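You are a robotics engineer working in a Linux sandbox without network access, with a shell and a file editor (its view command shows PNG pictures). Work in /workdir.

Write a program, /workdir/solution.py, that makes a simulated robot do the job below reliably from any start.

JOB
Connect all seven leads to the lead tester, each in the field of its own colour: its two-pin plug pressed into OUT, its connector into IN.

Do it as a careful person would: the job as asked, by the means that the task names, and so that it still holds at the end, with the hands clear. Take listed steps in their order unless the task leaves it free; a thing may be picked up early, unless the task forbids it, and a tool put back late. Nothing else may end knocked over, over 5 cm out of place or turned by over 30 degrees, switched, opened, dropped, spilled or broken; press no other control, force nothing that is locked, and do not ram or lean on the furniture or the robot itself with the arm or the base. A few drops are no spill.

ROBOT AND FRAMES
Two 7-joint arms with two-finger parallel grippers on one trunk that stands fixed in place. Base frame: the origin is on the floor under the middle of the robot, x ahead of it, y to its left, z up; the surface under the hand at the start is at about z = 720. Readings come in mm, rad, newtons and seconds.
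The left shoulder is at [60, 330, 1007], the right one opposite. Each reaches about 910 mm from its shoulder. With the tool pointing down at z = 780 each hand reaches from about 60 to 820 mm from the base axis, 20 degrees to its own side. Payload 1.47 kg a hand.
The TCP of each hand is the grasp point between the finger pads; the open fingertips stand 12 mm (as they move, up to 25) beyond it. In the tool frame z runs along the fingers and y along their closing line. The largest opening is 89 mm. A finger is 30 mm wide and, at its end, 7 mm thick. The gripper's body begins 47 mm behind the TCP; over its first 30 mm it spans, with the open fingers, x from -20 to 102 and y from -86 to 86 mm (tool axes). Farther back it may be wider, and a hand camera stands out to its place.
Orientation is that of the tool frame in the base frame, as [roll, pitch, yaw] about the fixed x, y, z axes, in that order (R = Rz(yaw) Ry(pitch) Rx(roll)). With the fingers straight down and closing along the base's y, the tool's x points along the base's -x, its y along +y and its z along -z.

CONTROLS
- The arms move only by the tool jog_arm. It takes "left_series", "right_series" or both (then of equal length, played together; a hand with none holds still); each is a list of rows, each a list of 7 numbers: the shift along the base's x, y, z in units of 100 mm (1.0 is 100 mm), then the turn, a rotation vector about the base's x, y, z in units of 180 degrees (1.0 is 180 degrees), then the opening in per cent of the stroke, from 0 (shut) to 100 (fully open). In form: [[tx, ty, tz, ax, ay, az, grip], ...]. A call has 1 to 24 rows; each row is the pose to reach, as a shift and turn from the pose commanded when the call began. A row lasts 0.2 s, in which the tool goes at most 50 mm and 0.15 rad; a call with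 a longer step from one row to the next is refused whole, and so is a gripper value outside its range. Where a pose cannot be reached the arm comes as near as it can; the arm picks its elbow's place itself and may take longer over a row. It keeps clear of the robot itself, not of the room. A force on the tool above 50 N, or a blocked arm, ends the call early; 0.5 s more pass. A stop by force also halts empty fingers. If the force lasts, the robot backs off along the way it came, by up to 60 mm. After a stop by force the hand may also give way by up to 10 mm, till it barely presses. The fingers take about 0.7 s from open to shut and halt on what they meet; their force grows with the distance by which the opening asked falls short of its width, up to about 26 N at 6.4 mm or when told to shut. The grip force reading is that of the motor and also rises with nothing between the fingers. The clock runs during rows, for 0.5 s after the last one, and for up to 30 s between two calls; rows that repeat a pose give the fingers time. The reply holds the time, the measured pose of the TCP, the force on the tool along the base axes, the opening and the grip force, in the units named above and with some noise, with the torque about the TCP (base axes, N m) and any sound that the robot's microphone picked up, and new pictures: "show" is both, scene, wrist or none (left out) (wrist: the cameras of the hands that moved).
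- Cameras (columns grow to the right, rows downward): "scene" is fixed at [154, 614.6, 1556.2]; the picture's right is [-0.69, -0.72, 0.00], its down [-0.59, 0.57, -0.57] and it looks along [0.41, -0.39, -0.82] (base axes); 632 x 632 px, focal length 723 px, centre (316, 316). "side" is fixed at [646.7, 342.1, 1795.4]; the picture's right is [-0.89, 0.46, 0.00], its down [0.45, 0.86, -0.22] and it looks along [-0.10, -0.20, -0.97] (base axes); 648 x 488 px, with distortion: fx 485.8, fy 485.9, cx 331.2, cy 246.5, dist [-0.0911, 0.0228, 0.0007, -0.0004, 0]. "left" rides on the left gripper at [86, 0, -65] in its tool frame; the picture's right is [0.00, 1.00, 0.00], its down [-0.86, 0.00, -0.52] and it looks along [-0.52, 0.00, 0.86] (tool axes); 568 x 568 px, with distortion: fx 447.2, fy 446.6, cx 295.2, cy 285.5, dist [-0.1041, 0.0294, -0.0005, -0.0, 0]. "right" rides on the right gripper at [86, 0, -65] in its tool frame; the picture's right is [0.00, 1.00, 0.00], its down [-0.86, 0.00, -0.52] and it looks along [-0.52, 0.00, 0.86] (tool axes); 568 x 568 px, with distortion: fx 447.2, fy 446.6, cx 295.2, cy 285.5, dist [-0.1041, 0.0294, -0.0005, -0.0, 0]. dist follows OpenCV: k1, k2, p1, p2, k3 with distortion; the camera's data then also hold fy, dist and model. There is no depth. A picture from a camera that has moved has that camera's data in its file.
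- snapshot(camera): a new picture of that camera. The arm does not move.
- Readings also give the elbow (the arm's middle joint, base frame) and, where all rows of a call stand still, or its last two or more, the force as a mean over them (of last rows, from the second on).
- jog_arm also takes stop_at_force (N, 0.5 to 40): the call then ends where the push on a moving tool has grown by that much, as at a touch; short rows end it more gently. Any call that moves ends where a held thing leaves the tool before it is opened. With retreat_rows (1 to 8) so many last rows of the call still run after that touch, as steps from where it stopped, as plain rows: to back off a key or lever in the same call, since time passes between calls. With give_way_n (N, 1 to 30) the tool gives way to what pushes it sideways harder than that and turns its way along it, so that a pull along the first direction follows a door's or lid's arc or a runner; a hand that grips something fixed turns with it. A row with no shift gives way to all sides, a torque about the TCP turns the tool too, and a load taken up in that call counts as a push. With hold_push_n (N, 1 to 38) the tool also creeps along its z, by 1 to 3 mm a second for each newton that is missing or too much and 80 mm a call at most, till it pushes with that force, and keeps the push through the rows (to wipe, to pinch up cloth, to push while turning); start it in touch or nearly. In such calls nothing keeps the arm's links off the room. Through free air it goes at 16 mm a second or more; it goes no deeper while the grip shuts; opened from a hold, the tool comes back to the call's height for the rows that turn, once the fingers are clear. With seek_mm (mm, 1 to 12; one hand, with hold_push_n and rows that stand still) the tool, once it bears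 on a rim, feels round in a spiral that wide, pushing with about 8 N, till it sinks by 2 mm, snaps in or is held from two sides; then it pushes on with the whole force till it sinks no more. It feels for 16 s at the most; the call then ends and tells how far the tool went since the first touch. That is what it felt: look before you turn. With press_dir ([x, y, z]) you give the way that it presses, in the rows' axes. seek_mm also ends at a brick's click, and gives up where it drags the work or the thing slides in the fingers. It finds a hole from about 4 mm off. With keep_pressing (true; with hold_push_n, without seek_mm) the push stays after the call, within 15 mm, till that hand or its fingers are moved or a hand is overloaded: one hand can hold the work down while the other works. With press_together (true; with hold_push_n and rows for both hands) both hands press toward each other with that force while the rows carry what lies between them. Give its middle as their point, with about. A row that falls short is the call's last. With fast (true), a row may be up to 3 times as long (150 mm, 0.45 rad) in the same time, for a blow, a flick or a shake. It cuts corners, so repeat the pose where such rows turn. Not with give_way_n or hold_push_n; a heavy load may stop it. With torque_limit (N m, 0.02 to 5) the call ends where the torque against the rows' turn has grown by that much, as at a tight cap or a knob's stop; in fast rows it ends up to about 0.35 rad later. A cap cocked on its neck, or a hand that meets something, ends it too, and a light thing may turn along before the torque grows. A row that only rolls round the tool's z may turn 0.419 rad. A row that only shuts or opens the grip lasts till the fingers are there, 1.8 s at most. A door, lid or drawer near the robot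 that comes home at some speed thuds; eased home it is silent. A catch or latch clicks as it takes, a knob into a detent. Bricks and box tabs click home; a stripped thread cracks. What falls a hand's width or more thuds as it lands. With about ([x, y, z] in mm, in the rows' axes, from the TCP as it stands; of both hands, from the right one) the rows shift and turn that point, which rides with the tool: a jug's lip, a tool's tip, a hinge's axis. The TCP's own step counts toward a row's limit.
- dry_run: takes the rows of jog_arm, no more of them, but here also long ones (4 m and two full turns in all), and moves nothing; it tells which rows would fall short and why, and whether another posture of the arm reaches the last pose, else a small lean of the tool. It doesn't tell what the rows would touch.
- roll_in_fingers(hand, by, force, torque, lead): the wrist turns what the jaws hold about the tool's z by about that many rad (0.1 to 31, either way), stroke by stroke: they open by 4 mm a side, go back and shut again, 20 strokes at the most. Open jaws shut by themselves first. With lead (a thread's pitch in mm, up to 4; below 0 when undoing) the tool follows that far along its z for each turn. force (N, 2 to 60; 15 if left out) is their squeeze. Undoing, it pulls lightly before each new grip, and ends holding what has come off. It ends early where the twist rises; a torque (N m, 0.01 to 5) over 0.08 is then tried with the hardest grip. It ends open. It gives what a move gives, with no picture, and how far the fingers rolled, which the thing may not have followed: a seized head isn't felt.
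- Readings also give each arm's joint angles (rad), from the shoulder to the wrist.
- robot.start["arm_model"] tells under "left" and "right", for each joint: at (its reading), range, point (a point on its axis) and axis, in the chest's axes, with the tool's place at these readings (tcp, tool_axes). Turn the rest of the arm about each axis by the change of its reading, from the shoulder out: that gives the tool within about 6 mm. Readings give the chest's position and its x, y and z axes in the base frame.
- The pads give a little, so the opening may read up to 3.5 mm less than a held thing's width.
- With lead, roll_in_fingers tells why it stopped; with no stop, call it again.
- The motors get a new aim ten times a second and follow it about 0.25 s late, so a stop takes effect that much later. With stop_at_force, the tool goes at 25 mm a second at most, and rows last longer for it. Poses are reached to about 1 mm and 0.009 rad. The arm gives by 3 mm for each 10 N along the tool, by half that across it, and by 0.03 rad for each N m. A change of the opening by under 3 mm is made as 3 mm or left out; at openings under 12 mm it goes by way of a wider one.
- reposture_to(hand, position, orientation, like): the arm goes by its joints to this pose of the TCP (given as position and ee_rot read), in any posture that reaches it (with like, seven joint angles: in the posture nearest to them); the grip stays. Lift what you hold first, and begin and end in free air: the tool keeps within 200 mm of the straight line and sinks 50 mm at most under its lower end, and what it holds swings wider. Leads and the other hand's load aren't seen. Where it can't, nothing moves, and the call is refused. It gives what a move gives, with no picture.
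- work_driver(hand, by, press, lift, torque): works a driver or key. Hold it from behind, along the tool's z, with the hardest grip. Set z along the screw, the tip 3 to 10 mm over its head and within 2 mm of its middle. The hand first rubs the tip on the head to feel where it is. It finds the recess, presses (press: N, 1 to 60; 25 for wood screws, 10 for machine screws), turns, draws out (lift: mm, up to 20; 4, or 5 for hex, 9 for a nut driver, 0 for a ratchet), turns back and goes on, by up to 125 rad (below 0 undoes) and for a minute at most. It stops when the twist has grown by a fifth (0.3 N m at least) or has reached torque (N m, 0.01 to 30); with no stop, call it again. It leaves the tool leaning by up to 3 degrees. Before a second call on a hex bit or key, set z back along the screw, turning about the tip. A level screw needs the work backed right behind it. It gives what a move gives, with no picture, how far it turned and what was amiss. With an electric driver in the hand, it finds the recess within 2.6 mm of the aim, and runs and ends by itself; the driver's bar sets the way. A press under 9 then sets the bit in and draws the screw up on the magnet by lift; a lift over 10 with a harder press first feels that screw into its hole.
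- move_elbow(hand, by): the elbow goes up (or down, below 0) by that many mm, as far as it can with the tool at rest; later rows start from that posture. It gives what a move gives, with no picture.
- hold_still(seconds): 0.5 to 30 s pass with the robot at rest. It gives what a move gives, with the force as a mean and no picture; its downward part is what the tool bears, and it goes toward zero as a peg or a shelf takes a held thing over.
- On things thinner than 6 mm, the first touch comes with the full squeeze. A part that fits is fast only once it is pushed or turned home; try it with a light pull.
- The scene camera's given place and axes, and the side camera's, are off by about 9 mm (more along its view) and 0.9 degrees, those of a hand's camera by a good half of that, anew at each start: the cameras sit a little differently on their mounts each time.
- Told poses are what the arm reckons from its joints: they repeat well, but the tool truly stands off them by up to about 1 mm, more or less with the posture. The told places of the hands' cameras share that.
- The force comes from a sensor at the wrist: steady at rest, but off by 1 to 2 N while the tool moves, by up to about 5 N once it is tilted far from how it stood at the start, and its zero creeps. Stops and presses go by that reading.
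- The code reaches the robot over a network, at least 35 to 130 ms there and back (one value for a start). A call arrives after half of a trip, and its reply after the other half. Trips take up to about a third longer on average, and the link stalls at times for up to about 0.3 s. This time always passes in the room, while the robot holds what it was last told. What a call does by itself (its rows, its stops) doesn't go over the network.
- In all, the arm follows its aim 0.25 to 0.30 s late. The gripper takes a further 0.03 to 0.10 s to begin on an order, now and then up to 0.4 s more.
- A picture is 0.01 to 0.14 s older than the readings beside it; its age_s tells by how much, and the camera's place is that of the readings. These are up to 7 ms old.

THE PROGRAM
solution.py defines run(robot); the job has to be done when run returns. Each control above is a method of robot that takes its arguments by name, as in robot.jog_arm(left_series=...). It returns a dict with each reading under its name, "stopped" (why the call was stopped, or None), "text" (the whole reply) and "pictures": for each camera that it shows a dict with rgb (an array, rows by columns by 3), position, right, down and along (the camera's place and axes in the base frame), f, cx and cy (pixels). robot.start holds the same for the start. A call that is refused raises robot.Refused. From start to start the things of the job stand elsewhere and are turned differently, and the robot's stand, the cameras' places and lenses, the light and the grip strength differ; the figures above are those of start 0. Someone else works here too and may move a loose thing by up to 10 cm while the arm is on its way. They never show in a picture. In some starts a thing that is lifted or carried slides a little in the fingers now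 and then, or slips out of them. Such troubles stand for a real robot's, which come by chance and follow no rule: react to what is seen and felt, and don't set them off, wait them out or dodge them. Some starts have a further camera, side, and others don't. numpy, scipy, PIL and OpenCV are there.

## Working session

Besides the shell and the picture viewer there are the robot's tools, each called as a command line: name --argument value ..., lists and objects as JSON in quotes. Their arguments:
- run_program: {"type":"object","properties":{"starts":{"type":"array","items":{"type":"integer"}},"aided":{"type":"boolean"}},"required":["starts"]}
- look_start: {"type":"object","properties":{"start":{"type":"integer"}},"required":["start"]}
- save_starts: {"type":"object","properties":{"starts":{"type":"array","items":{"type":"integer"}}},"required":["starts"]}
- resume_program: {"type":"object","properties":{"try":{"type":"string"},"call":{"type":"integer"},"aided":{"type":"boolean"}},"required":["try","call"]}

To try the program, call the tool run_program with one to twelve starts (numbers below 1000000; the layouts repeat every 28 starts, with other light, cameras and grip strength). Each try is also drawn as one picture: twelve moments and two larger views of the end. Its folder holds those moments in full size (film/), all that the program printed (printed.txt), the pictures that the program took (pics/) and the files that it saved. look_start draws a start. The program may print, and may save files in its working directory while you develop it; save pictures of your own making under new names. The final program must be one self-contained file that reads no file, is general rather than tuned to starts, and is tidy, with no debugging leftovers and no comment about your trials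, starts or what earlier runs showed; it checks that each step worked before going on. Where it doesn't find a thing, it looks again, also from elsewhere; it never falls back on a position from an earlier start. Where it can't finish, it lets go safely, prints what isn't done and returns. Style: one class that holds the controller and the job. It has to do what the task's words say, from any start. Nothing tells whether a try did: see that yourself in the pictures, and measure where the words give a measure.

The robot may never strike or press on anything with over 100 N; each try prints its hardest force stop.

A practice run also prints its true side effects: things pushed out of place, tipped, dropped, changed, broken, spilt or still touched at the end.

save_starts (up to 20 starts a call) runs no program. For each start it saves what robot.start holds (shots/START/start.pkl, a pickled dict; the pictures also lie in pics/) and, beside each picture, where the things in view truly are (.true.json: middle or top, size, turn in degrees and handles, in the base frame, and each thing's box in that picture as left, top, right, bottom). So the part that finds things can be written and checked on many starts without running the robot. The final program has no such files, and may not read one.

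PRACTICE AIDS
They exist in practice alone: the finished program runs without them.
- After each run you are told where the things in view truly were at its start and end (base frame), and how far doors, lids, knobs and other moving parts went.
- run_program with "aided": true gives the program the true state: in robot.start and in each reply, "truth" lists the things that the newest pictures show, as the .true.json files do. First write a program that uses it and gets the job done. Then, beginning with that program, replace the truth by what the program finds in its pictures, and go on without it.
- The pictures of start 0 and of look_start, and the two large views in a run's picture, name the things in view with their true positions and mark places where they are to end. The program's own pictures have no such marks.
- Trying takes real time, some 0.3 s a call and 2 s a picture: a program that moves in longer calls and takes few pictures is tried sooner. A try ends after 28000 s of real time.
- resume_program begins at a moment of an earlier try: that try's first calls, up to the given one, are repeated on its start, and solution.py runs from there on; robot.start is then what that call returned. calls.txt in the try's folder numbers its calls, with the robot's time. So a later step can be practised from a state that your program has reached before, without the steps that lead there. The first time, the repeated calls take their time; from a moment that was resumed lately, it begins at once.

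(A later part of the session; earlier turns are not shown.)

```bash
cd /workdir && cat src/a_geom.py src/a_hand.py src/b_tester.py
```

```text
import functools
import itertools

import numpy as np
import cv2
from scipy.optimize import least_squares
from scipy.spatial import cKDTree
from scipy.spatial.transform import Rotation

X, Y, Z = np.eye(3)
HANDS = ('left', 'right')
SIDE = {'left': 1, 'right': -1}
OPEN = 88.9
DOWN = np.diag([-1.0, 1.0, -1.0])
TABLE = 720.0


# ---------------------------------------------------------------- geometry
# A pose is a 4 x 4 matrix in mm.

def turn(vector):
    return cv2.Rodrigues(np.asarray(vector, float))[0]


def turn_vector(matrix):
    return Rotation.from_matrix(matrix[:3, :3]).as_rotvec()


def pose(position=(0, 0, 0), axes=np.eye(3)):
    out = np.eye(4)
    out[:3, :3], out[:3, 3] = axes, position
    return out


def inverse(T):
    return pose(-T[:3, :3].T @ T[:3, 3], T[:3, :3].T)


def apply(T, points):
    return np.asarray(points, float) @ T[:3, :3].T + T[:3, 3]


def shifted(T, by):
    return pose(T[:3, 3] + by, T[:3, :3])


def small_move(six):
    return pose(six[:3], turn(six[3:6]))


def flat_pose(x, y, z, yaw):
    return pose((x, y, z), turn(Z * yaw))


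def yaw_of(T):
    return np.arctan2(T[1, 0], T[0, 0])


def unit(vector):
    return vector / max(np.linalg.norm(vector), 1e-9)


def distance(A, B):
    """How far two poses are apart: mm and rad."""
    return np.linalg.norm(A[:3, 3] - B[:3, 3]), np.linalg.norm(turn_vector(A @ inverse(B)))


def is_near(A, B, mm, rad):
    return bool((np.array(distance(A, B)) < (mm, rad)).all())


# ---------------------------------------------------------------- cameras
# A view is a dict: a hand camera's picture freed of distortion, the camera's pose as told and as calibrated,
# and the mask of the pixels that are blind (outside the picture or on the fingers).

SIZE, FOCUS = 640, 447.0
LENS = np.array([[FOCUS, 0, SIZE / 2], [0, FOCUS, SIZE / 2], [0, 0, 1]])
RAYS = (np.stack([*np.meshgrid(np.arange(SIZE), np.arange(SIZE)), np.ones((SIZE, SIZE))], -1)
        @ np.linalg.inv(LENS).T).astype(np.float32)
CAMERA = np.array([86.0, 0.0, -65.0])


def make_view(picture, hand, tool, gap, mount):
    u, _, vt = np.linalg.svd(np.array([picture[k] for k in ('right', 'down', 'along')], float).T)
    lens = np.array([[picture['f'], 0, picture['cx']], [0, picture.get('fy', picture['f']), picture['cy']], [0, 0, 1]])
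    places = cv2.initUndistortRectifyMap(lens, np.array(picture.get('dist', np.zeros(5)), float), None, LENS,
                                         (SIZE, SIZE), cv2.CV_32FC2)[0]
    rgb = np.ascontiguousarray(picture['rgb'])
    view = {'rgb': cv2.remap(rgb, places, None, cv2.INTER_CUBIC, borderMode=cv2.BORDER_REPLICATE),
            'outside': ((places < 1) | (places > np.array(rgb.shape[1::-1]) - 2)).any(-1),
            'told': pose(picture['position'], u @ vt), 'hand': hand, 'tool': tool, 'gap': gap}
    return mounted(view, mount)


def mounted(view, mount):
    """Sets the camera's pose, and what follows from it, for a correction of its mount."""
    view['pose'] = view['told'] @ mount
    fingers = covered(view, *(apply(view['tool'], block) for block in finger_blocks(view['gap'])))
    view['blind'] = cv2.dilate(fingers, np.ones((11, 11), np.uint8)) | view['outside']
    view['blind'][[0, -1]] = view['blind'][:, [0, -1]] = 1
    return view


def project(camera, points):
    q = apply(inverse(camera), points)
    return np.clip(q[..., :2] / np.maximum(q[..., 2:], 5.0), -9, 9) * FOCUS + SIZE / 2


def covered(view, *bodies):
    """Mask of the pixels that show these convex bodies (each a set of points in the base frame)."""
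    mask = np.zeros((SIZE, SIZE), np.uint8)
    for points in bodies:
        cv2.fillConvexPoly(mask, cv2.convexHull(np.round(project(view['pose'], points)).astype(np.int32)), 1)
    return mask


def open_sight(view, pixels):
    return sample(view['blind'], pixels) == 0


def sample(image, pixels):
    pixels = pixels.astype(np.float32)
    return cv2.remap(image, pixels[..., 0], pixels[..., 1], cv2.INTER_LINEAR, borderMode=cv2.BORDER_REPLICATE)


def grid(x0, x1, y0, y1, step):
    """Points of a plane's patch; rows run along x and columns along y."""
    x, y = np.meshgrid(np.arange(x0, x1 + step / 2, step), np.arange(y0, y1 + step / 2, step), indexing='ij')
    return np.stack([x, y, np.zeros_like(x)], -1)


def box_points(half_x, half_y, z0, z1, step):
    """A list of points that fill a box."""
    return (grid(-half_x, half_x, -half_y, half_y, step)[:, :, None] + Z * np.arange(z0, z1 + 1, step)[:, None]).reshape(-1, 3)


def peak(score):
    """Place (row, column; between the cells) and height of a map's maximum."""
    at = np.array(np.unravel_index(np.argmax(score), score.shape))
    fine = at.astype(float)
    for axis, step in enumerate(np.eye(2, dtype=int)):
        if 0 < at[axis] < score.shape[axis] - 1:
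            a, b, c = score[tuple(at - step)], score[tuple(at)], score[tuple(at + step)]
            fine[axis] += 0.5 * (a - c) / min(a - 2 * b + c, -1e-9)
    return fine, float(score[tuple(at)])


# ---------------------------------------------------------------- the hand

def other(hand):
    return HANDS[1 - HANDS.index(hand)]


def tip_length(gap):
    """How far the fingertips stand beyond the TCP at an opening."""
    return 12.0 + np.sqrt(55.0 ** 2 - (gap / 2 - 9.0) ** 2) - 42.0


def box_corners(x0, x1, y0, y1, z0, z1):
    return np.array([(x, y, z) for x in (x0, x1) for y in (y0, y1) for z in (z0, z1)], float)


def finger_blocks(gap):
    """Convex blocks (tool frame) that hold the fingers and their links."""
    tip, half = tip_length(gap), gap / 2
    blocks = [box_corners(-15, 15, half, half + 7, tip - 45, tip),
              box_corners(-13, 13, half, half + 14, tip - 50, tip - 14),
              np.vstack([box_corners(-14, 14, half, half + 22, tip - 50, tip - 36),
                         box_corners(-14, 14, half, half + 42, tip - 66, tip - 56)])]
    return blocks + [block * (1, -1, 1) for block in blocks]


def box_edges(x0, x1, y0, y1, z0, z1, step):
    """Points along the edges of a box."""
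    corners = box_corners(x0, x1, y0, y1, z0, z1)
    return np.unique(np.vstack([np.linspace(a, b, int(np.abs(a - b).max() / step) + 2)
                                for a in corners for b in corners if (a < b).sum() == 1 and (a == b).sum() == 2]), axis=0)


@functools.lru_cache(None)
def hand_balls(gap):
    """Balls (x, y, z, radius; tool frame) that outline the hand at an opening, with a margin."""
    tip, half = tip_length(gap), gap / 2
    finger = [(box_edges(-15, 15, half, half + 7, tip - 14, tip, 11), 0),
              (box_edges(-13, 13, half, half + 14, tip - 36, tip - 14, 14), 1),
              (box_edges(-14, 14, half + 10, half + 22, tip - 48, tip - 36, 30), 2),
              (box_edges(-14, 14, 30, 53 + 0.75 * half + 4, tip - 72, tip - 58, 20), 3)]
    pieces = finger + [(points * (1, -1, 1), radius) for points, radius in finger] + [
        (box_edges(-20, 20, -52, 52, -75, -47, 22), 4), (box_edges(-38, 38, -45, 45, -185, -85, 35), 5),
        (box_edges(-55, -30, -25, 25, -118, -78, 26), 4), (box_edges(66, 108, -16, 16, -100, -60, 22), 6)]
    return np.vstack([np.c_[points, np.full(len(points), radius)] for points, radius in pieces])


def hand_at(tool, gap):
    balls = hand_balls(round(gap))
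    return np.c_[apply(tool, balls[:, :3]), balls[:, 3]]


def lowest(balls):
    return (balls[:, 2] - balls[:, 3]).min()


def facing(heading, lean=0.0):
    """Tool axes with the camera on the side of a heading and the fingers leaning that way."""
    return turn(Z * (heading - np.pi)) @ DOWN @ turn(Y * lean)


def looking_at(place, direction, reach, heading):
    """Tool pose whose camera sees a place along a direction, from reach mm away and clear of the fingers."""
    line = np.array([-np.sin(0.38), 0.0, np.cos(0.38)])
    axes = facing(heading)
    axis = np.cross(axes @ line, direction)
    axes = turn(unit(axis) * np.arcsin(np.linalg.norm(axis))) @ axes
    return pose(place - direction * reach - axes @ CAMERA, axes)

# ---------------------------------------------------------------- the tester
# Its frame lies on its top at the middle field's OUT: x away from the IN row, y along the row.

FIELDS = ('grey', 'green', 'brown', 'blue', 'white', 'red', 'black')
FIELD_PAINT = {'grey': (150, 150, 152), 'green': (50, 135, 70), 'brown': (110, 62, 42), 'blue': (50, 95, 180),
               'white': (235, 235, 230), 'red': (195, 45, 42), 'black': (42, 42, 45)}
PITCH = 48.0
IN_ROW = -56.0
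PIN_OFFSET = 9.5
TESTER_HEIGHT = 55.0
TESTER_NEAR, TESTER_FAR, TESTER_END = -82.0, 34.0, 178.0


def socket_place(colour, kind):
    return np.array([0.0 if kind == 'plug' else IN_ROW, PITCH * (FIELDS.index(colour) - 3), 0.0])


def opening_places():
    """Middles of the 21 openings: per field the two holes of OUT, then IN."""
    return np.array([socket_place(colour, kind) + side * PIN_OFFSET * Y for colour in FIELDS
                     for kind, side in (('plug', -1), ('plug', 1), ('connector', 0))])


OPENINGS = opening_places()


def panel_picture(points):
    """Colours of the tester's top at points of its frame."""
    x, y = points[..., 0], points[..., 1]
    index = np.clip(np.round(y / PITCH) + 3, 0, 6).astype(int)
    side = np.abs(y - PITCH * (index - 3))
    out = np.full(x.shape + (3,), 205.0, np.float32)
    field = (side < 21.5) & (x > -75) & (x < 18.5)
    out[field] = np.array([FIELD_PAINT[c] for c in FIELDS])[index[field]]
    out[((side < 17) & (np.abs(x) < 10)) | ((side < 14) & (np.abs(x - IN_ROW) < 9))] = 215
    out[(np.hypot(side - PIN_OFFSET, x) < 2.65) | ((side < 9) & (np.abs(x - IN_ROW) < 4.75))] = 30
    return out


def contrast(rgb):
    """Brightness and two colour differences, on a logarithmic scale."""
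    r, g, b = np.moveaxis(np.log(rgb.astype(np.float32) + 12), -1, 0)
    return np.stack([(r + g + b) / 3, r - g, b - (r + g) / 2], -1)


def find_tester(views, last=None, step=3.0):
    """Rough pose of the tester and how well its panel matches (up to 1); it is looked for near its last pose, if any."""
    plane = grid(250, 980, -480, 640, step) + Z * (TABLE + TESTER_HEIGHT)
    top, weight = np.zeros(plane.shape, np.float32), np.zeros(plane.shape[:2], np.float32)
    for view in views:
        pixels = project(view['pose'], plane)
        seen = open_sight(view, pixels) / np.linalg.norm(plane - view['pose'][:3, 3], axis=-1).astype(np.float32)
        better = seen > weight
        top[better] = sample(contrast(cv2.GaussianBlur(view['rgb'], (0, 0), 1.2)), pixels)[better]
        weight = np.maximum(weight, seen)
    top[weight == 0] = np.median(top[weight > 0], axis=0)
    top -= cv2.GaussianBlur(top, (0, 0), 30 / step)
    patch = grid(-150, 150, -201, 201, step)
    middle = X * (TESTER_NEAR + TESTER_FAR) / 2
    best = (-1.0, None)
    places = plane[:1 - len(patch), :1 - len(patch[0])] - patch[0, 0]
    for yaw in np.radians(np.arange(-40, 41, 2.0)):
        local = patch @ turn(Z * yaw) + middle
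        mask = ((np.abs(local[..., 0] - middle[0]) < 54) & (np.abs(local[..., 1]) < 174)).astype(np.float32)
        model = cv2.GaussianBlur(contrast(panel_picture(local)), (0, 0), 0.6)
        model = (model - model[mask > 0].mean(0)) * mask[..., None]
        power = cv2.matchTemplate((top ** 2).sum(-1), mask, cv2.TM_CCORR)
        score = cv2.matchTemplate(top, model, cv2.TM_CCORR) / np.sqrt((power + 20) * (model ** 2).sum())
        if last is not None:
            away = np.linalg.norm(places - apply(last, middle), axis=-1) + 100 * abs(yaw - yaw_of(last))
            score *= np.interp(away, (8, 16, 140, 200), (1.3, 1, 1, 0))
        at, height = peak(score)
        if height > best[0]:
            best = (height, pose(places[0, 0] + np.append(at * step, 0), turn(Z * yaw)) @ pose(-middle))
    return best[1], best[0]


def opening_template(half_x, half_y, step, is_pocket):
    fine = grid(-half_x - step * 0.375, half_x + step * 0.375, -half_y - step * 0.375, half_y + step * 0.375, step / 4)
    x, y = fine[..., 0], fine[..., 1]
    dark = (np.abs(x) < 4.75) & (np.abs(y) < 9) if is_pocket else np.hypot(x, y) < 2.65
    return cv2.GaussianBlur(cv2.resize(1 - dark.astype(np.float32), None, fx=0.25, fy=0.25,
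                                       interpolation=cv2.INTER_AREA), (0, 0), 0.5 / step)


def see_openings(view, tester, reach):
    """Indices and pixels of the openings that show unhidden within reach (mm) of where they are expected."""
    step = 0.25
    grey = cv2.cvtColor(view['rgb'], cv2.COLOR_RGB2GRAY).astype(np.float32)
    found = {}
    for is_pocket, half_x, half_y in ((False, 5.5, 5.5), (True, 7.5, 12.0)):
        template = opening_template(half_x, half_y, step, is_pocket)
        patch = grid(-half_x - reach, half_x + reach, -half_y - reach, half_y + reach, step)
        for index, place in enumerate(OPENINGS):
            if (index % 3 == 2) != is_pocket:
                continue
            corners = project(view['pose'], apply(tester, place + grid(-6, 6, -6, 6, 12)))
            if not open_sight(view, corners).all():
                continue
            image = sample(grey, project(view['pose'], apply(tester, place + patch)))
            at, height = peak(cv2.matchTemplate(image, template, cv2.TM_CCOEFF_NORMED))
            offset = np.append(at * step - reach, 0)
            if height > 0.85 and np.abs(offset).max() < reach - step:
                found[index] = project(view['pose'], apply(tester, place + offset))
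    order = sorted(found)
    return np.array(order, int), np.array([found[k] for k in order]).reshape(-1, 2)


def fit_tester(view, tester, indices, pixels, freedom):
    """The tester's pose that explains the seen openings; freedom: how far each of its 6 values may stray."""
    def misfit(six):
        moved = tester @ small_move(six * freedom)
        return np.append((project(view['pose'], apply(moved, OPENINGS[indices])) - pixels).ravel() / 0.3, six)
    fit = least_squares(misfit, np.zeros(6), loss='soft_l1')
    errors = np.linalg.norm(fit.fun[:-6].reshape(-1, 2), axis=1) * 0.3
    return tester @ small_move(fit.x * freedom), errors


def track_tester(view, tester, reach=8.0):
    """The tester's pose in one view and the openings that agree with it, or None."""
    for reach, freedom in ((reach, (9, 9, 2, 0.005, 0.005, 0.04)), (2.5, (3, 3, 3, 0.01, 0.01, 0.02))):
        indices, pixels = see_openings(view, tester, reach)
        if len(indices) < 3:
            return None
        tester, errors = fit_tester(view, tester, indices, pixels, np.array(freedom))
    good = errors < 1.5
    return (tester, indices[good], pixels[good]) if good.sum() >= 3 else None


def followed(views, tester):
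    """The tester's pose: as it was, unless some views clearly show its openings elsewhere."""
    found, _ = find_tester(views, tester)
    tracks = [track_tester(view, tester if is_near(found, tester, 5, 0.04) else found, 10.0) for view in views]
    for found, indices, _ in sorted(filter(None, tracks), key=lambda track: len(track[1]))[-1:]:
        if np.linalg.norm(apply(found, OPENINGS[indices]) - apply(tester, OPENINGS[indices]), axis=1).mean() > 2.5:
            return flat_pose(*found[:2, 3], tester[2, 3], yaw_of(found))
    return tester


def calibrate(sightings, tester):
    """Fit the cameras' mounts and the tester's pose to sightings: (view, indices, pixels)."""
    mount_spread = np.array([5, 5, 5, 0.01, 0.01, 0.01])
    arm_spread = np.array([0.4, 0.4, 0.4, 0.001, 0.001, 0.001])

    def unpack(values):
        found = flat_pose(*(tester[:2, 3] + values[:2]), TABLE + TESTER_HEIGHT + values[2] * 3,
                          yaw_of(tester) + values[3] * 0.01)
        return found, {hand: small_move(values[4 + 6 * k:10 + 6 * k] * mount_spread) for k, hand in enumerate(HANDS)}

    def misfit(values):
        found, mounts = unpack(values)
        out = [values[2:3], values[4:]]
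        for (view, indices, pixels), stray in zip(sightings, values[16:].reshape(-1, 6)):
            camera = view['told'] @ mounts[view['hand']] @ small_move(stray * arm_spread)
            out.append((project(camera, apply(found, OPENINGS[indices])) - pixels).ravel() / 0.3)
        return np.concatenate(out)

    return unpack(least_squares(misfit, np.zeros(16 + 6 * len(sightings)), loss='soft_l1', f_scale=2.0).x)
```

```bash
cd /workdir && sed -n 296,600p src/h_job.py
```

```text
            for fit in best_fits(self.sights(views, colour), [kind for _, kind in ends], room, 4):
                place = fit['pose'][:3, 3]
                if not all(end in self.loose for end in ends) and all(np.linalg.norm(place - seen) > 60 for seen in visited):
                    self.look_closely(colour, place)
                    visited.append(place)
            if any(end in self.loose for end in ends):
                return

    # ------------------------------------------------------------ planning how to take an end up

    def can_seat(self, hand, end, grip):
        return stretch(self.chains[hand], upright(self.tester, *end, SEATED[end[1]]) @ grip) < 638

    def air_holds(self, hand, end):
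        """The holds from which a hand can seat an end that it takes where that stands or hangs; the best first."""
        kind = end[1]
        grips = [slanted_grip(np.radians(slant), FINGER_FRONT[kind], -LYING[kind] - 6, WIDTH[kind]) for slant in AIR_SLANTS[kind]]
        return [{'hand': hand, 'end': end, 'grip': grip, 'width': WIDTH[kind], 'seating': self.can_seat(hand, end, grip)}
                for grip in [grip for grip in grips if self.can_seat(hand, end, grip)] or grips]

    def role_cost(self, hand, end):
        """How ill it suits that this hand has this end, and the other hand the other end."""
        plug_hand = hand if end[1] == 'plug' else other(hand)
        return (40 * (not self.air_holds(plug_hand, (end[0], 'plug'))[0]['seating'])
                + 20 * (not self.air_holds(other(plug_hand), (end[0], 'connector'))[0]['seating'])
                + 14 * (plug_hand == 'right' and end[0] != FIELDS[-1]))

    def may_keep(self, hold):
        """Can the lead be connected without changing hands?"""
        return mate_of(hold['end']) in self.seated or self.role_cost(hold['hand'], hold['end']) < 40

    def best_hand(self, end):
        return min(HANDS, key=lambda hand: self.role_cost(hand, end))

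    def picks(self, end, seating):
        """Ways to take a loose end: so that it can be seated, or just so that it can be lifted."""
        kind, part, solids, found = end[1], self.loose[end], packed(self.solids(None, end)), []
        grips, rolls, skews, bite = ((SEATING_GRIPS[kind], (0,), (0,), 12) if seating else
                                     (LIFTING_GRIPS, (0, 8, -8, 15, -15), (0, 15, -15), 3))
        for (rank, (slant, round_part, spin)), roll, skew, face in itertools.product(enumerate(grips), rolls, skews, (0, 180)):
            width, half = (2 * LYING[kind], WIDTH[kind] / 2) if round_part else (WIDTH[kind], LYING[kind])
            askew = rolled(spun(rolled(part, face + round_part), skew), roll)
            for depth in np.arange(-half - 3, half - bite - width / 2 * np.sin(np.radians(abs(roll))), 1.0):
                grip = spun(slanted_grip(np.radians(slant), FINGER_FRONT[kind] + max(20 - abs(slant), 0) / 4, depth, width), spin)
                pick, grip = askew @ grip, rolled(np.eye(4), round_part) @ grip
                hands = [hand for hand in HANDS if stretch(self.chains[hand], pick) < 642
                         and (not seating or self.can_seat(hand, end, grip))]
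                if pick[2, 2] > -0.45 or not hands:
                    break
                if room_for_fingers(pick, width, solids) > 0.9:
                    cost = 0.4 * rank + abs(roll) / 6 + abs(skew) / 6 + (depth + half) / 3 + 6 * (not seating)
                    cost += 8 * sum(is_near(pick, failed, 15, 0.5) for failed in self.failed_picks)
                    found += [{'hand': hand, 'end': end, 'pick': pick, 'width': width, 'grip': grip, 'seating': seating,
                               'cost': cost + stretch(self.chains[hand], pick) / 300} for hand in hands]
                    break
        return sorted(found, key=lambda plan: plan['cost'])

    def in_front(self, y, height):
        """The place at some y and height in the free strip between the robot and the tester."""
        along = apply(inverse(self.tester), (450, y, 0))[1]
        return np.array([np.clip(apply(self.tester, (-185, along, 0))[0], 340, 430), y, TABLE + height])

    def hanging_place(self, holder, height=130):
        return self.in_front(SIDE[holder] * 60, height)

    def abreast(self, hand, caught):
        """Where a hand goes first with an end that it has caught at a pose."""
        return pose(caught[:3, 3] + (0, SIDE[hand] * 70, 70), facing(INWARD[hand]))

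    def hanging_routes(self, hand, start, last):
        """Routes that lift a lead by one end till it hangs free, and bring it round the seated leads to a last pose."""
        x, y, _ = apply(inverse(self.tester), start[:3, 3])
        places, taken = [start[:3, 3]], [socket_place(*end)[1] for end in self.seated]
        if taken and x > -150:
            beside = min(min(y, min(taken) - 150), max(y, max(taken) + 110), key=lambda beside: abs(beside - y))
            places = apply(self.tester, [(x, beside, 0), (-170, beside, 0)])
        places = [in_reach(self.chains[hand], pose(np.append(place[:2], HANGING), DOWN))[:3, 3] for place in [*places, last[:3, 3]]]
        return [[shifted(start, 50 * Z)] + turning_route(places, yaw_of(start), change) + [last]
                for change in both_ways(yaw_of(start), yaw_of(last))]

    def offering(self, hold):
        """The tool pose at which the other end of a held lead hangs at the hanging place."""
        hand = hold['hand']
        return pose(self.hanging_place(hand) + (55, 0, 310), facing(INWARD[hand] * is_backward(hold['grip'])))

    def offering_routes(self, hold, start):
        return self.hanging_routes(hold['hand'], start, self.offering(hold))

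    def free_rows(self, rows, offsets):
        """Some values of y in front of the tester, sorted by how free the table is at offsets from them."""
        taken = [apply(part, -back * X) for part in self.loose.values() for back in (0, 60, 120, 170)] + [1000 * X]
        return sorted(rows, key=lambda y: -min(90, *(
            np.linalg.norm(taken - self.in_front(y + offset, 0), axis=1).min() for offset in offsets)))

    def laying_poses(self, hold, rows, side):
        """Tool poses that hold an end just over the table in front of the tester, its tip turned from one side."""
        grip = hold['grip']
        for level, y, away in itertools.product((1, 0), rows, (1.57, 2.2, 3.0)):
            backward = is_backward(grip)
            axes = facing(yaw_of(self.tester) - side * away + np.pi * backward, level * np.arcsin(grip[0, 2]) * (1 - 2 * backward))
            yield pose(self.in_front(y, 25 - lowest(hand_at(pose(axes=axes), hold['width']))), axes)

    def laying_routes(self, hold, start):
        """Routes that bring a held end just over the table, turned so that it is easily taken again."""
        hand, end = hold['hand'], hold['end']
        side, rows = SIDE[self.best_hand(end)], [SIDE[hand] * 110, 0]
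        if mate_of(end) in self.seated:
            side = SIDE[min(HANDS, key=lambda hand: (not self.air_holds(hand, end)[0]['seating'], hand == 'left'))]
            rows = apply(self.tester, socket_place(*end) - 130 * X)[1] + np.array([0, -50, 50])
        else:
            rows = self.free_rows((20, 80, -40, 140), side * np.array([-30, 60, 170]))[:3]
            for down in self.laying_poses(hold, rows, side):
                last = in_reach(self.chains[hand], pose(self.in_front(down[1, 3] + side * 170, 420), facing(yaw_of(down))))
                yield from (route + [down] for route in self.hanging_routes(hand, start, last))
        for down in self.laying_poses(hold, rows, side):
            yield [shifted(start, Z * max(TABLE + 130 - start[2, 3], 0)), shifted(down, 90 * Z), down]

    def completed(self, plan, routes):
        """The plan with one of the routes to follow the pick, if the arm can run it."""
        hand, width, over = plan['hand'], plan['width'], way_in(plan['pick'], 70)
        solids = packed(self.solids(hand, plan['end']))
        approach = ([plan['pick']], width + 14, solids)
        for route in routes if any(self.ways(hand, over, [approach])) else ():
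            legs = [approach, (route, width, solids)]
            if any(self.ways(hand, over, legs)):
                return dict(plan, route=route, legs=legs)
        return None

    def plan_lifting(self, colour):
        """A plan that offers a lead to the other hand, or else lays it out where that can be done; or None."""
        plans = [plan for end in self.free_ends(colour) if end in self.loose
                 for seating in (True, False) for plan in self.picks(end, seating)[:40]]
        for plan in sorted(plans, key=lambda plan: plan['cost'] + self.role_cost(plan['hand'], plan['end'])):
            routes = self.offering_routes if self.may_keep(plan) else self.laying_routes
            whole = self.completed(plan, itertools.islice(routes(plan, plan['pick']), 12))
            if whole:
                return whole
        return None

    def plan_seating(self, end):
        """A plan that takes a loose connector to its socket, where its plug is seated; or None."""
        for plan in self.picks(end, True) if end in self.loose and end[1] == 'connector' else ():
            over = upright(self.tester, *end, TIP[end[1]] + 110) @ plan['grip']
            routes = [[shifted(plan['pick'], 70 * Z), shifted(over, self.tester[:3, :3] @ (-60, y, 0))] for y in (-150, -70, 0)]
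            whole = plan['cost'] < 12 and self.completed(plan, routes)
            if whole:
                return whole
        return None

    def plan(self, colour):
        ends = self.free_ends(colour)
        return self.plan_lifting(colour) if len(ends) == 2 else self.plan_seating(ends[0])

    # ------------------------------------------------------------ taking up and putting down

    def aim(self, plan):
        """Looks at an end once more from over it; returns the pose for gripping it."""
        hand, end = plan['hand'], plan['end']
        self.visit(hand, way_in(plan['pick'], 70), plan['legs'])
        before = self.loose.pop(end)
        self.guesses[end[0]] = before[:3, 3]
        earlier, view = self.recent.pop(end, []), self.look(hand)
        sights = self.sights([view] + earlier, end[0])
        fit = fit_anyhow(sights, end[1], before[:3, 3]) if earlier else fit_part(sights, end[1], before[:3, 3], 'lying')
        part = min(fit['pose'], rolled(fit['pose'], 180), key=lambda part: distance(part, before)[1])
        least = 0.1 if is_near(part, before, 4, 0.12) else 0.35
        if min(fit['likeness'], likeness(sights_of(sights[:1], part[:3, 3]), end[1], part) + 0.15) < least:
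            self.loose.pop(mate_of(end), None)
            raise Setback('it is not where it was')
        pick = part @ inverse(before) @ plan['pick']
        pick = shifted(pick, Z * max(TABLE + 1 - lowest(hand_at(pick, plan['width'])), 0))
        if not is_near(part, before, 8, 0.35) or room_for_fingers(pick, plan['width'], packed(self.solids(None))) < -0.5:
            self.loose.pop(mate_of(end), None)
            self.look_closely(end[0], part[:3, 3])
            raise Setback('it does not lie as it seemed to')
        return pick

    def shut(self, hold):
        """Shuts the fingers; returns by how much they stay wider than the end that they should hold."""
        self.go(hold['hand'], opening=0)
        return self.gap(hold['hand']) - hold['width']

    def grip(self, hold):
        error = self.shut(hold)
        if not -2 < error < 8:
            raise Setback('the fingers have not got it')
        self.held[hold['hand']] = dict(hold, seating=hold['seating'] and error < 1.5)

    def take(self, plan):
        """Takes a loose end and carries it along the plan's route."""
        hand, pick = plan['hand'], self.aim(plan)
        self.loose.pop(mate_of(plan['end']), None)
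        self.failed_picks.append(pick)
        self.go(hand, way_in(pick, 25), opening=plan['width'] + 14, step=15)
        self.go(hand, pick, stop_at_force=8)
        self.grip(plan)
        self.failed_picks.pop()
        self.go(hand, *plan['route'], step=30)
        if not self.may_keep(plan):
            self.set_down(hand)

    def pull_out(self, end):
        """Takes a seated end out again, to start its lead afresh."""
        for hand in sorted(HANDS, key=lambda hand: self.role_cost(hand, end)):
            hold = self.air_holds(hand, end)[0]
            home, solids = upright(self.tester, *end, SEATED[end[1]]) @ hold['grip'], packed(self.room)
            for route in self.offering_routes(hold, home):
                if self.visit(hand, home @ pose(-110 * Z), [([home] + route, hold['width'] + 14, solids)]):
                    self.loose.pop(mate_of(end), None)
                    self.go(hand, home @ pose(-70 * Z), opening=hold['width'] + 12, step=15)
                    self.go(hand, home, stop_at_force=12)
                    self.grip(hold)
                    self.seated.discard(end)
                    self.go(hand, route[0], step=5)
                    return self.go(hand, *route[1:], step=30)
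        raise Setback('the hands cannot get at it')

    def withdraw(self, hand):
        """Opens the fingers a little, draws them off what they held, and lifts the hand clear."""
        self.held.pop(hand, None)
        self.move(hand, opening=min(self.gap(hand) + 9, OPEN))
        self.move(hand, self.tool(hand) @ pose(-55 * Z), step=20)
        tool = self.tool(hand)
        aside = (-40, SIDE[hand] * 70 * (other(hand) in self.held), max(TABLE + 260 - tool[2, 3], 0))
        self.run_any(hand, [[pose(tool[:3, 3] + aside, facing(heading))] for heading in (yaw_of(tool), INWARD[hand])])
        self.move(hand, opening=OPEN)

    def set_down(self, hand):
        """Lowers a held end till it touches and lets go of it. Where that frees the lead, looks how it lies."""
        self.move(hand, shifted(self.tool(hand), -30 * Z), step=10, stop_at_force=3)
        colour = self.held[hand]['end'][0]
        self.guesses[colour] = self.held_part(hand)[:3, 3]
        self.withdraw(hand)
        if not self.held:
            self.look_closely(colour, self.guesses[colour])

    def put_down(self, hand):
        """Lays a held end on the table in front of the tester. A hand with the other end goes down beside it."""
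        hold, mate, side = self.held[hand], other(hand), SIDE[hand]
        if mate in self.held:
            self.come_abreast()
            axes = facing(INWARD[hand])
            height = 18 - min(lowest(hand_at(pose(axes=axes), hold['width'])), -35 * hold['seating'])
            if not any(self.run_together([{hand: pose(self.in_front(y, height) - 20 * X, axes),
                                           mate: pose(self.in_front(y - side * 190, 190), facing(INWARD[mate]))}])
                       for y in self.free_rows(side * np.array([110, 60, 160, 10]), (-40, 0, 40))):
                raise Setback('the hands cannot lay it down')
        else:
            self.park(mate)
            self.run_any(hand, self.laying_routes(hold, self.tool(hand)), step=30, stop_at_force=15)
        self.set_down(hand)

    # ------------------------------------------------------------ taking an end that hangs

    def wait_till_still(self, hand):
        """Waits until nothing swings in the picture of a hand's camera."""
        for _ in range(12):
            pictures = [self.picture(hand)['rgb']]
            for seconds in (0.5, 0.7):
                self.now = self.robot.hold_still(seconds=seconds)
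                pictures.append(self.picture(hand)['rgb'])
                if differ(pictures[0], pictures[-1]):
                    break
            else:
                return
            self.now = self.robot.hold_still(seconds=6)

    def see_hanging(self, hand, end, place):
        """The pose of the end that hangs from the other hand near a place, and the sights that show it."""
        holder = other(hand)
        for shift in (0 * X, (-30, -SIDE[holder] * 50, -10), (0, SIDE[holder] * 100, 0)):
            self.run_any(holder, [[shifted(self.tool(holder), shift)]] if any(shift) else [], step=12)
            if any(self.visit(hand, looking_at(place, unit(np.array([x, -SIDE[hand] * y, -1])), 310, np.pi + SIDE[hand] * 0.4))
                   for x, y in ((0.9, 0), (1.2, 0), (1.7, 0), (1.2, 0.7), (2.4, 0), (1.2, 1.5))):
                self.wait_till_still(holder)
                sights = self.sights([self.look(holder), self.look(hand)], end[0], hanging=True)
                for stance in ('hanging', 'any'):
                    for fit in best_fits(sights, [end[1]], box_points(110, 130, -90, 100, 5) + place, 2, stance):
                        if fit['likeness'] > 0.3 and fit['pose'][2, 3] > TABLE + 35:
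                            return polished(sights, end[1], fit['pose']), sights
        raise Setback('its hanging end is not in sight')

    def approaches(self, hand, end, part):
        """Holds of a hanging end that keep the hand off its cord, each with the end's pose for the face to take it by."""
        found = []
        for (rank, hold), face in itertools.product(enumerate(self.air_holds(hand, end)), (part, rolled(part, 180))):
            tool = face @ hold['grip']
            dip = np.arcsin(-tool[2, 2])
            if 0 < dip < min(1.15, 2.23 - np.arcsin(hold['grip'][0, 2])) and tool[2, 0] < 0.2:
                found.append((rank + 10 * max(0.6 - dip, 0), hold, face))
        return [choice[1:] for choice in sorted(found, key=lambda choice: choice[0])]

    def catching(self, hand, hold, face, foreseen=None):
        """The postures by which a hand gets before a hanging end, if it can take it so and carry it off; else None."""
        chain, solids = self.chains[hand], self.solids(hand, foreseen=foreseen)
        wide, near = (solids + [block(pose(apply(face, -45 * X)), -half, half, -half, half, 0, 260)] for half in (30, 4))
        way = [face @ hold['grip'] @ pose(-back * Z) for back in (130, 60, 0)]
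        legs = [(way[:1], OPEN, eased(wide, arm_balls(chain, self.joints(hand), OPEN))), (way, hold['width'] + 30, packed(near))]
        back = [([self.abreast(hand, way[-1])], hold['width'], packed(self.solids(None)))]
        for seed in [None] + SWIVELS + LEANING if -1.2 < SIDE[hand] * bearing(way[0]) < 0.3 else ():
            found = passage(chain, self.joints(hand), seed, legs)
            if found and any(passage(chain, found[1], seed, back) for seed in (None, SWIVELS[0])):
                return found[0]
        return None
```

```bash
cd /workdir && cat src/c_arm.py src/d_parts.py src/f_room.py src/g_grips.py
```

```text
# ---------------------------------------------------------------- the arms
# The same joint angles give mirrored postures of the two arms.

PARKED = np.array([-0.55, -1.05, 0.0, 2.35, 0.0, 1.8, -2.0])
SWIVELS = [np.array([0.4 + 0.8 * k, 0.3, -k, 1.7, 0.3 * k, 1.2, -2.0]) for k in (0.0, 0.6, -0.6, 1.2, -1.2)]
LEANING = [np.array([0.4 + 0.8 * k, 0.45, -k, 2.2, -k, -0.3, -2.4]) for k in (0.6, 1.0, 0.2, -0.6)]
TRAVEL_HEIGHT = TABLE + 280
GENTLE = (16.0, 0.09)


def arm_chain(start, hand):
    """The arm's joints and tool in the base frame, at the joint readings 'at'."""
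    model = start['arm_model'][hand]
    chest = pose(start['chest position'], np.array(start['chest axes'], float).T)
    axes = np.array([unit(chest[:3, :3] @ a) for a in np.array(model['axis'], float)])
    cross = np.array([np.cross(np.eye(3), a) for a in axes])
    return {'at': np.array(model['at']), 'range': np.array(model['range']), 'axes': axes,
            'cross': cross, 'square': cross @ cross, 'points': apply(chest, model['point']),
            'tool': chest @ pose(model['tcp'], np.array(model['tool_axes'], float).T)}


def arm_at(chain, joints):
    """Tool pose, and a point on and the direction of each joint's axis."""
    change = (joints - chain['at'])[:, None, None]
    turns = np.eye(3) + np.sin(change) * chain['cross'] + (1 - np.cos(change)) * chain['square']
    R, t, points, axes = np.eye(3), np.zeros(3), [], []
    for point, axis, own in zip(chain['points'], chain['axes'], turns):
        points.append(R @ point + t)
        axes.append(R @ axis)
        R = R @ own
        t = points[-1] - R @ point
    return pose(t, R) @ chain['tool'], np.array(points), np.array(axes)


def follow(chain, joints, goal):
    """Joints after the arm has followed its aim to a nearby pose, the tool's pose, and the joints' places and axes."""
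    low, high = chain['range'].T
    at, points, axes = arm_at(chain, joints)
    for _ in range(3):
        error = np.append((goal[:3, 3] - at[:3, 3]) / 1000, cv2.Rodrigues(goal[:3, :3] @ at[:3, :3].T)[0])
        if error @ error < 1e-7:
            break
        lever = (at[:3, 3] - points) / 1000
        jacobian = np.hstack([axes[:, [1, 2, 0]] * lever[:, [2, 0, 1]] - axes[:, [2, 0, 1]] * lever[:, [1, 2, 0]], axes]).T
        for _ in range(2):
            change = jacobian.T @ np.linalg.solve(jacobian @ jacobian.T + 2e-4 * np.eye(6), error)
            beyond = (joints + change < low) | (joints + change > high)
            if not beyond.any():
                break
            jacobian = jacobian * ~beyond
        joints = np.clip(joints + change, low, high)
        at, points, axes = arm_at(chain, joints)
    return joints, at, (points, axes)


def step_count(start, target, step, swing):
    return int(np.ceil(max(*np.divide(distance(start, target), (step, swing)), 0.5)))


def between(start, target, share):
    return pose(start[:3, 3] + (target - start)[:3, 3] * share, turn(turn_vector(target @ inverse(start)) * share) @ start[:3, :3])


def steps(start, targets, step=45.0, swing=0.14):
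    """Poses along straight lines from the start through the targets, at most step mm and swing rad apart."""
    return [at[0] for at in joint_steps([start], [[target] for target in targets], step, swing)]


def joint_steps(starts, stages, step=45.0, swing=0.14):
    """The same for tools that move together; each stage has a target for each of them."""
    path = []
    for targets in stages:
        count = max(step_count(*ends, step, swing) for ends in zip(starts, targets))
        path += [[between(*ends, k / count) for ends in zip(starts, targets)] for k in range(1, count + 1)]
        starts = targets
    return path


def link_balls(points, axes):
    """Balls (x, y, z, radius) that hold the arm's links, from the places and axes of its joints."""
    wrist = points[4]
    forearm, knuckle = wrist + axes[4] * ((points[3] - wrist) @ axes[4]), points[6] + axes[6] * ((wrist - points[6]) @ axes[6])
    places = [np.linspace(points[0], points[2], 5), np.linspace(forearm, wrist, 7), np.linspace(knuckle, points[6], 3)]
    places += [middle + np.outer((-1, 1), axis) * 50 for middle, axis in
               ((points[2], axes[3]), (points[3], axes[3]), (forearm, axes[3]), (wrist, axes[5] * 0.8))]
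    return np.c_[np.vstack(places), [65] * 5 + [55] * 7 + [50] * 3 + [58] * 6 + [52] * 2]


def arm_balls(chain, joints, gap):
    tool, *links = arm_at(chain, joints)
    return np.vstack([hand_at(tool, gap), link_balls(*links)])


def arm_blocks(chain, joints, gap):
    """Blocks round an arm and its hand."""
    tool, points, axes = arm_at(chain, joints)
    half = 58 + 0.4 * gap
    return [block(tool, -20, 20, -gap / 2 - 25, gap / 2 + 25, -47, 27), block(tool, -55, 112, -half, half, -190, -40),
            *(block(pose(ball[:3]), *np.tile((-0.9 * ball[3], 0.9 * ball[3]), 3)) for ball in link_balls(points, axes))]


def posture_near(chain, joints, goal):
    """Joints that put the tool at a pose, found from a starting posture; None where that fails."""
    endless = dict(chain, range=chain['range'] * np.array([1, 1, 1, 1, 1, 1, 9])[:, None])
    at = arm_at(chain, joints)[0]
    for aim in steps(at, [goal], 150, 0.4) + [goal]:
        joints, at, _ = follow(endless, joints, aim)
    joints = np.append(joints[:6], (joints[6] + np.pi) % (2 * np.pi) - np.pi)
    return joints if has_arrived(chain, joints, at, goal) else None


def gliding(chain, joints, target, gap, obstacles):
    """Small steps of the joints to a posture, with the tool on or near a straight line; None where the arm would touch."""
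    start, goal = arm_at(chain, joints)[0], arm_at(chain, target)[0]
    count = int(max(np.abs(target - joints).max() / 0.35, distance(start, goal)[0] / 60)) + 1
    for straight in (True, False):
        postures = [joints]
        for done in range(count):
            aim, posture = between(start, goal, (done + 1) / count), postures[-1] + (target - postures[-1]) / (count - done)
            posture = follow(chain, posture, aim)[0] if straight else posture
            if (not is_near(arm_at(chain, posture)[0], aim, 20 + gap, 0.6) or np.abs(posture - postures[-1]).max() > 0.6
                    or clearance(arm_balls(chain, posture, gap), obstacles) < 0):
                break
            postures.append(posture)
        else:
            return postures[1:]
    return None


def has_arrived(chain, joints, at, goal):
    """Is the tool at its goal, with some travel left in every joint and a bend in the elbow?"""
    low, high = chain['range'].T
    return (np.abs(at - goal)[:3].max() < 1.5 and np.abs(at - goal)[:3, :3].max() < 0.01
            and (joints > low + 0.05).all() and (joints < high - 0.05).all() and joints[3] > 0.65)


def rehearse(chain, joints, legs):
    """The joints after some legs, each (targets, opening, obstacles); None where the arm can't follow or would touch."""
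    at = arm_at(chain, joints)[0]
    for targets, gap, obstacles in legs:
        for goal in steps(at, targets):
            before, most = joints, 0.1 + np.dot(distance(at, goal), (1 / 120, 2.5))
            joints, at, links = follow(chain, joints, goal)
            if (not has_arrived(chain, joints, at, goal) or np.abs(joints - before).max() > min(most, 0.5)
                    or clearance(np.vstack([hand_at(goal, gap), link_balls(*links)]), obstacles) < 0):
                return None
    return joints


def passage(chain, joints, seed, legs):
    """The postures through which the arm glides to the first pose of some legs, and its joints after the legs; or None.

    It arrives in a posture like the seed. With no seed it takes no postures, and just follows the tool there."""
    targets, gap, obstacles = legs[0]
    start = joints if seed is None else posture_near(chain, seed, targets[0])
    last = None if start is None else rehearse(chain, start, legs)
    postures = [] if last is None or seed is None else gliding(chain, joints, start, gap, obstacles)
    return None if last is None or postures is None else (postures, last)


def rehearse_together(chains, joints, stages, obstacles):
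    """Rehearses stages for both arms at once, each with an end in its hand; they have to keep clear of each other."""
    joints = list(joints)

    def others(k):
        return obstacles + arm_blocks(chains[1 - k], joints[1 - k], 28)

    halves = [eased(others(k), arm_balls(chains[k], joints[k], 28))[1] for k in (0, 1)]
    for goals in joint_steps([arm_at(*arm)[0] for arm in zip(chains, joints)], stages, *GENTLE):
        for k in (0, 1):
            joints[k] = rehearse(chains[k], joints[k], [([goals[k]], 28, (packed(others(k))[0], halves[k]))])
            if joints[k] is None:
                return None
    return joints


def raised(chain, tool, gap):
    """The pose over a tool pose from which the hand can travel above everything on the table."""
    return in_reach(chain, shifted(tool, Z * max(TRAVEL_HEIGHT - lowest(hand_at(tool, gap)), 0)))


def stretch(chain, tool):
    """The distance from the shoulder to the wrist that a tool pose needs."""
    x, y, z = apply(inverse(tool), chain['points'][0])
    return np.hypot(np.hypot(x, y) - 76, z + 247)


def in_reach(chain, tool):
    """A pose, drawn toward the shoulder as far as the arm's length asks."""
    inward = unit((chain['points'][0] - tool[:3, 3]) * (1, 1, 0))
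    while stretch(chain, tool) > 625:
        tool = shifted(tool, 10 * inward)
    return tool


# ---------------------------------------------------------------- the ends of a lead
# A part's frame: x toward its tip, y along its width. Each piece of it is a tube of sections
# (x, half width, half thickness) with a squareness, a sideways offset and a material.

PIN = [(9.5, 2, 2), (25.5, 2, 2), (27, 1, 1)]
BARREL = [(11.5, 4, 4), (26, 4, 4)]
CORD = ([(-42, 2.2, 2.2), (-27, 2.2, 2.2)], 2, 0, 'plastic')
PIECES = {
    'plug': [([(-27, 9.6, 7.5), (-23, 8.8, 7.5), (-18.5, 8.9, 7.5), (-11.5, 13.4, 7.5), (9.5, 14, 7.5)], 12, 0, 'plastic'),
             (PIN, 2, -PIN_OFFSET, 'brass'), (PIN, 2, PIN_OFFSET, 'brass'), CORD],
    'connector': [([(-26, 3.3, 3.3), (-15, 4.6, 4.6), (-15, 9, 5.5), (-13, 10.5, 7), (10, 10.5, 7), (11.5, 9, 5.5)],
                   5, 0, 'plastic'), (BARREL, 2, -4, 'plastic'), (BARREL, 2, 4, 'plastic'), CORD]}
TIP = {'plug': 27.0, 'connector': 26.0}
WIDTH = {'plug': 28.0, 'connector': 21.0}
LYING = {'plug': 7.5, 'connector': 7.0}


def even_points(line, step):
    """A polyline resampled in even steps of at most step."""
    along = np.append(0, np.cumsum(np.linalg.norm(np.diff(line, axis=0), axis=1)))
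    at = np.linspace(0, along[-1], max(int(np.ceil(along[-1] / step)), 4) + 1)
    return np.stack([np.interp(at, along, column) for column in np.transpose(line)], 1)


def tube(sections, squareness, offset, step):
    """Middles and outward area vectors of the facets of a closed tube."""
    sections = np.array([(sections[0][0], 0, 0), *sections, (sections[-1][0], 0, 0)], float)
    angle = np.linspace(0, 2 * np.pi, 97)
    ring = np.stack([np.cos(angle), np.sin(angle)], 1)
    size = sections[:, 1:].max(0)
    ring = even_points(size * ring / np.linalg.norm(ring, squareness, axis=1, keepdims=True), step) / size
    profile = np.vstack([even_points(part, step)[k:] for k, part in ((0, sections[:2]), (1, sections[1:-1]),
                                                                     (1, sections[-2:]))])
    mesh = np.concatenate([np.repeat(profile[:, None, :1], len(ring), 1), profile[:, None, 1:] * ring], -1)
    a, b, c, d = mesh[:-1, :-1], mesh[:-1, 1:], mesh[1:, 1:], mesh[1:, :-1]
    return ((a + b + c + d) / 4 + Y * offset).reshape(-1, 3), np.cross(c - a, d - b).reshape(-1, 3) / 2


def part_skin(kind, step):
    """Facets of a part: middles, area vectors, and whether each is of brass."""
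    tubes = [tube(sections, squareness, offset, step) for sections, squareness, offset, _ in PIECES[kind]]
    brass = [np.full(len(points), piece[3] == 'brass') for (points, _), piece in zip(tubes, PIECES[kind])]
    return np.vstack([t[0] for t in tubes]), np.vstack([t[1] for t in tubes]), np.concatenate(brass)


SKINS = {kind: (part_skin(kind, 4.5), part_skin(kind, 2.0)) for kind in PIECES}
BLOCKS = {kind: [tube(*piece[:3], 3.0)[0] for piece in pieces] for kind, pieces in PIECES.items()}


def part_blocks(kind, part):
    """The pieces of a part at a pose, each as a set of points in the base frame."""
    return [apply(part, points) for points in BLOCKS[kind]]


# ---------------------------------------------------------------- the room
# An obstacle is a block: (pose of its middle, half sizes).

def block(frame, x0, x1, y0, y1, z0, z1):
    low, high = np.array([(x0, y0, z0), (x1, y1, z1)], float)
    return frame @ pose((low + high) / 2), (high - low) / 2


def packed(blocks):
    return np.array([inverse(frame)[:3] for frame, _ in blocks]), np.array([half for _, half in blocks])


def clearance(balls, obstacles, axis=None):
    """The least distance between balls and packed blocks (with axis 1: each block); below 0 where they cut."""
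    frames, halves = obstacles
    beyond = np.abs(frames[:, :, :3] @ balls[:, :3].T + frames[:, :, 3:]) - halves[..., None]
    return (np.sqrt((np.maximum(beyond, 0) ** 2).sum(1)) + np.minimum(beyond.max(1), 0) - balls[:, 3]).min(axis)


def eased(blocks, balls):
    """Packed blocks; those that some balls cut already are shrunk, so that the balls can get away from them."""
    frames, halves = packed(blocks)
    return frames, halves + 1.5 * np.minimum(clearance(balls, (frames, halves), 1) - 2, 0)[:, None]


def walls(left):
    """The table, the wall on its left, the shelf over its far side and the robot's mast."""
    return [block(np.eye(4), *sides) for sides in (
        (-200, 1500, -1500, 1500, 0, TABLE), (-500, 1500, left, 1500, 0, 2500),
        (700, 1500, -1500, 1500, 1340, 2500), (-200, -20, -70, 70, 0, 1800))]


def map_table(views, tester, parts, step=5.0):
    """The table's near edge, its left edge, and blocks round the other things that stand on it."""
    plane = grid(100, 1150, -800, 900, step) + Z * TABLE
    bare, seen = np.zeros((2,) + plane.shape[:2], bool)
    for view in views:
        pixels = project(view['pose'], plane)
        shown = open_sight(view, pixels) & (sample(view['depth'], pixels) > 9000)
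        bare |= shown & (sample(view['bare'].astype(np.uint8), pixels) > 0)
        seen |= shown
    _, pieces, stats, _ = cv2.connectedComponentsWithStats(cv2.erode(bare.astype(np.uint8), np.ones((3, 3))), connectivity=4)
    x, y = plane[pieces == 1 + np.argmax(stats[1:, 4])][:, :2].T
    near, far, left = np.percentile(x, 0.2), np.percentile(x, 99.8), np.percentile(y[x > 350], 99.7)
    rest = seen & ~bare & (plane[..., 0] > near + 20) & (plane[..., 0] < far - 20) & (plane[..., 1] < left - 20)
    local = apply(inverse(tester), plane)
    rest &= (np.abs(local[..., 0] + 24) > 90) | (np.abs(local[..., 1]) > TESTER_END + 30)
    for part in parts:
        rest &= np.linalg.norm(plane - part[:3, 3], axis=-1) > 45
    rest = cv2.morphologyEx(rest.astype(np.uint8), cv2.MORPH_OPEN, np.ones((4, 4)))
    things = []
    for outline in cv2.findContours(rest, cv2.RETR_EXTERNAL, cv2.CHAIN_APPROX_SIMPLE)[0]:
        points = plane[outline[:, 0, 1], outline[:, 0, 0], :2].astype(np.float32)
        middle, sides, degrees = cv2.minAreaRect(points)
        a, b = np.array(sides) / 2 + 8
        things.append(block(flat_pose(*middle, TABLE, np.radians(degrees)), -a, a, -b, b, 0, min(20 + 1.4 * min(a, b), 220)))
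    return near, left, things


# ---------------------------------------------------------------- grips and routes
# A grip is the tool's pose in the part's frame. The fingers slant in from the cord's end of a part, so that the hand
# clears the table where the part lies and the tester where it stands upright.

FINGER_FRONT = {'plug': 7.0, 'connector': 8.5}
SEATED = {'plug': 10.0, 'connector': 12.0}
HANGING = TABLE + 440
# Where the connector may wait while the plug goes in: beyond and beside OUT (mm). The first place is for the field at
# the right end alone, whose slack would otherwise fall on the leads that lie there.
WAITING_PLACES = ((90, 230), (-30, 230), (-90, 230), (-140, 200), (-190, 160), (-220, 100))
# Tries at a socket: how widely to feel for it, and along which places (mm) to push cords off it first.
TRIES = ((4, ()), (5, ((0, 72), (0, -13), (0, 0), (16, 0), (-16, 0))), (7, ((-30, 0), (36, 0), (0, 0), (0, 20), (0, -13))),
         (11, ((16, 72), (16, -13), (-16, -13), (-16, 20))))
AIR_SLANTS = {'plug': (48, 55, 62, 72, 82), 'connector': (45, 36, 55, 30, 24, 64, 73, 82)}
# The heading at which a hand has its camera toward the robot and a little toward the other hand.
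INWARD = {'left': -2.85, 'right': 2.85}
# Kinds of grip, the best first. In degrees: the slant, the hand's place round the part (0: over its broad face),
# and the hand's turn about its own axis (0: the camera is on the tip's side).
SEATING_GRIPS = {'plug': [(60, 0, 0), (52, 0, 0), (47, 0, 0)],
                 'connector': [(45, 0, 0), (55, 0, 0), (36, 0, 0), (65, 0, 0), (28, 0, 0)]}
LIFTING_GRIPS = [(slant, round_part, spin) for round_part in (0, 90) for slant, spin in
                ((0, 0), (0, 180), (20, 0), (-20, 180), (40, 0), (20, 180), (-20, 0), (58, 0), (40, 180))]


def is_backward(grip):
    """Is the camera on the cord's side?"""
    return bool(grip[0, 0] < 0)


def bearing(tool):
    """The heading in which the fingers point."""
    return np.arctan2(tool[1, 2], tool[0, 2])


def mate_of(end):
    return end[0], 'connector' if end[1] == 'plug' else 'plug'


def slanted_grip(slant, front, depth, gap):
    """Fingers at a slant to the part; they end at x = front, and their lowest corners lie at z = depth."""
    x, z = X * np.cos(slant) + Z * np.sin(slant), X * np.sin(slant) - Z * np.cos(slant)
    end = X * (front - 15 * x[0]) + Z * (depth + 15 * abs(x[2]))
    return pose(end - tip_length(gap) * z, np.c_[x, np.cross(z, x), z])


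def rolled(part, degrees):
    return part @ pose(axes=turn(X * np.radians(degrees)))


def spun(frame, degrees):
    return frame @ pose(axes=turn(Z * np.radians(degrees)))


def upright(tester, colour, kind, height):
    """The pose of a part that stands over its socket at a height, its upper face toward the robot."""
    return tester @ pose(socket_place(colour, kind) + Z * height, np.c_[-Z, -Y, -X])


def part_block(kind, part):
    return block(part, -30, TIP[kind], -WIDTH[kind] / 2, WIDTH[kind] / 2, -LYING[kind], LYING[kind])


def room_for_fingers(pick, width, obstacles):
    return min(clearance(hand_at(pick, gap), obstacles) for gap in (width, width + 14))


def way_in(pick, reach):
    """The pose from which the open fingers come down round a part."""
    return shifted(pick, unit(Z - pick[:3, 1] * pick[2, 1]) * reach)


def both_ways(first, last):
    """The short and the long turn from one heading to another."""
    change = (last - first + np.pi) % (2 * np.pi) - np.pi
    return change, change - np.copysign(2 * np.pi, change)


def turning_route(places, first, change):
    """Poses through places, with the fingers down and the camera's heading changing evenly."""
    places = even_points(np.array(places), 80)
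    return [pose(place, facing(first + change * share)) for place, share in zip(places, np.linspace(0, 1, len(places)))]


def orbit(tool, pivot, angle, way):
    """Poses of a tool that swings round the upright line through a pivot, while this shifts along a way."""
    return [pose(pivot + way * share, turn(Z * angle * share)) @ pose(-pivot) @ tool
            for share in np.linspace(0, 1, int(abs(angle) / 0.5) + 2)[1:]]
```

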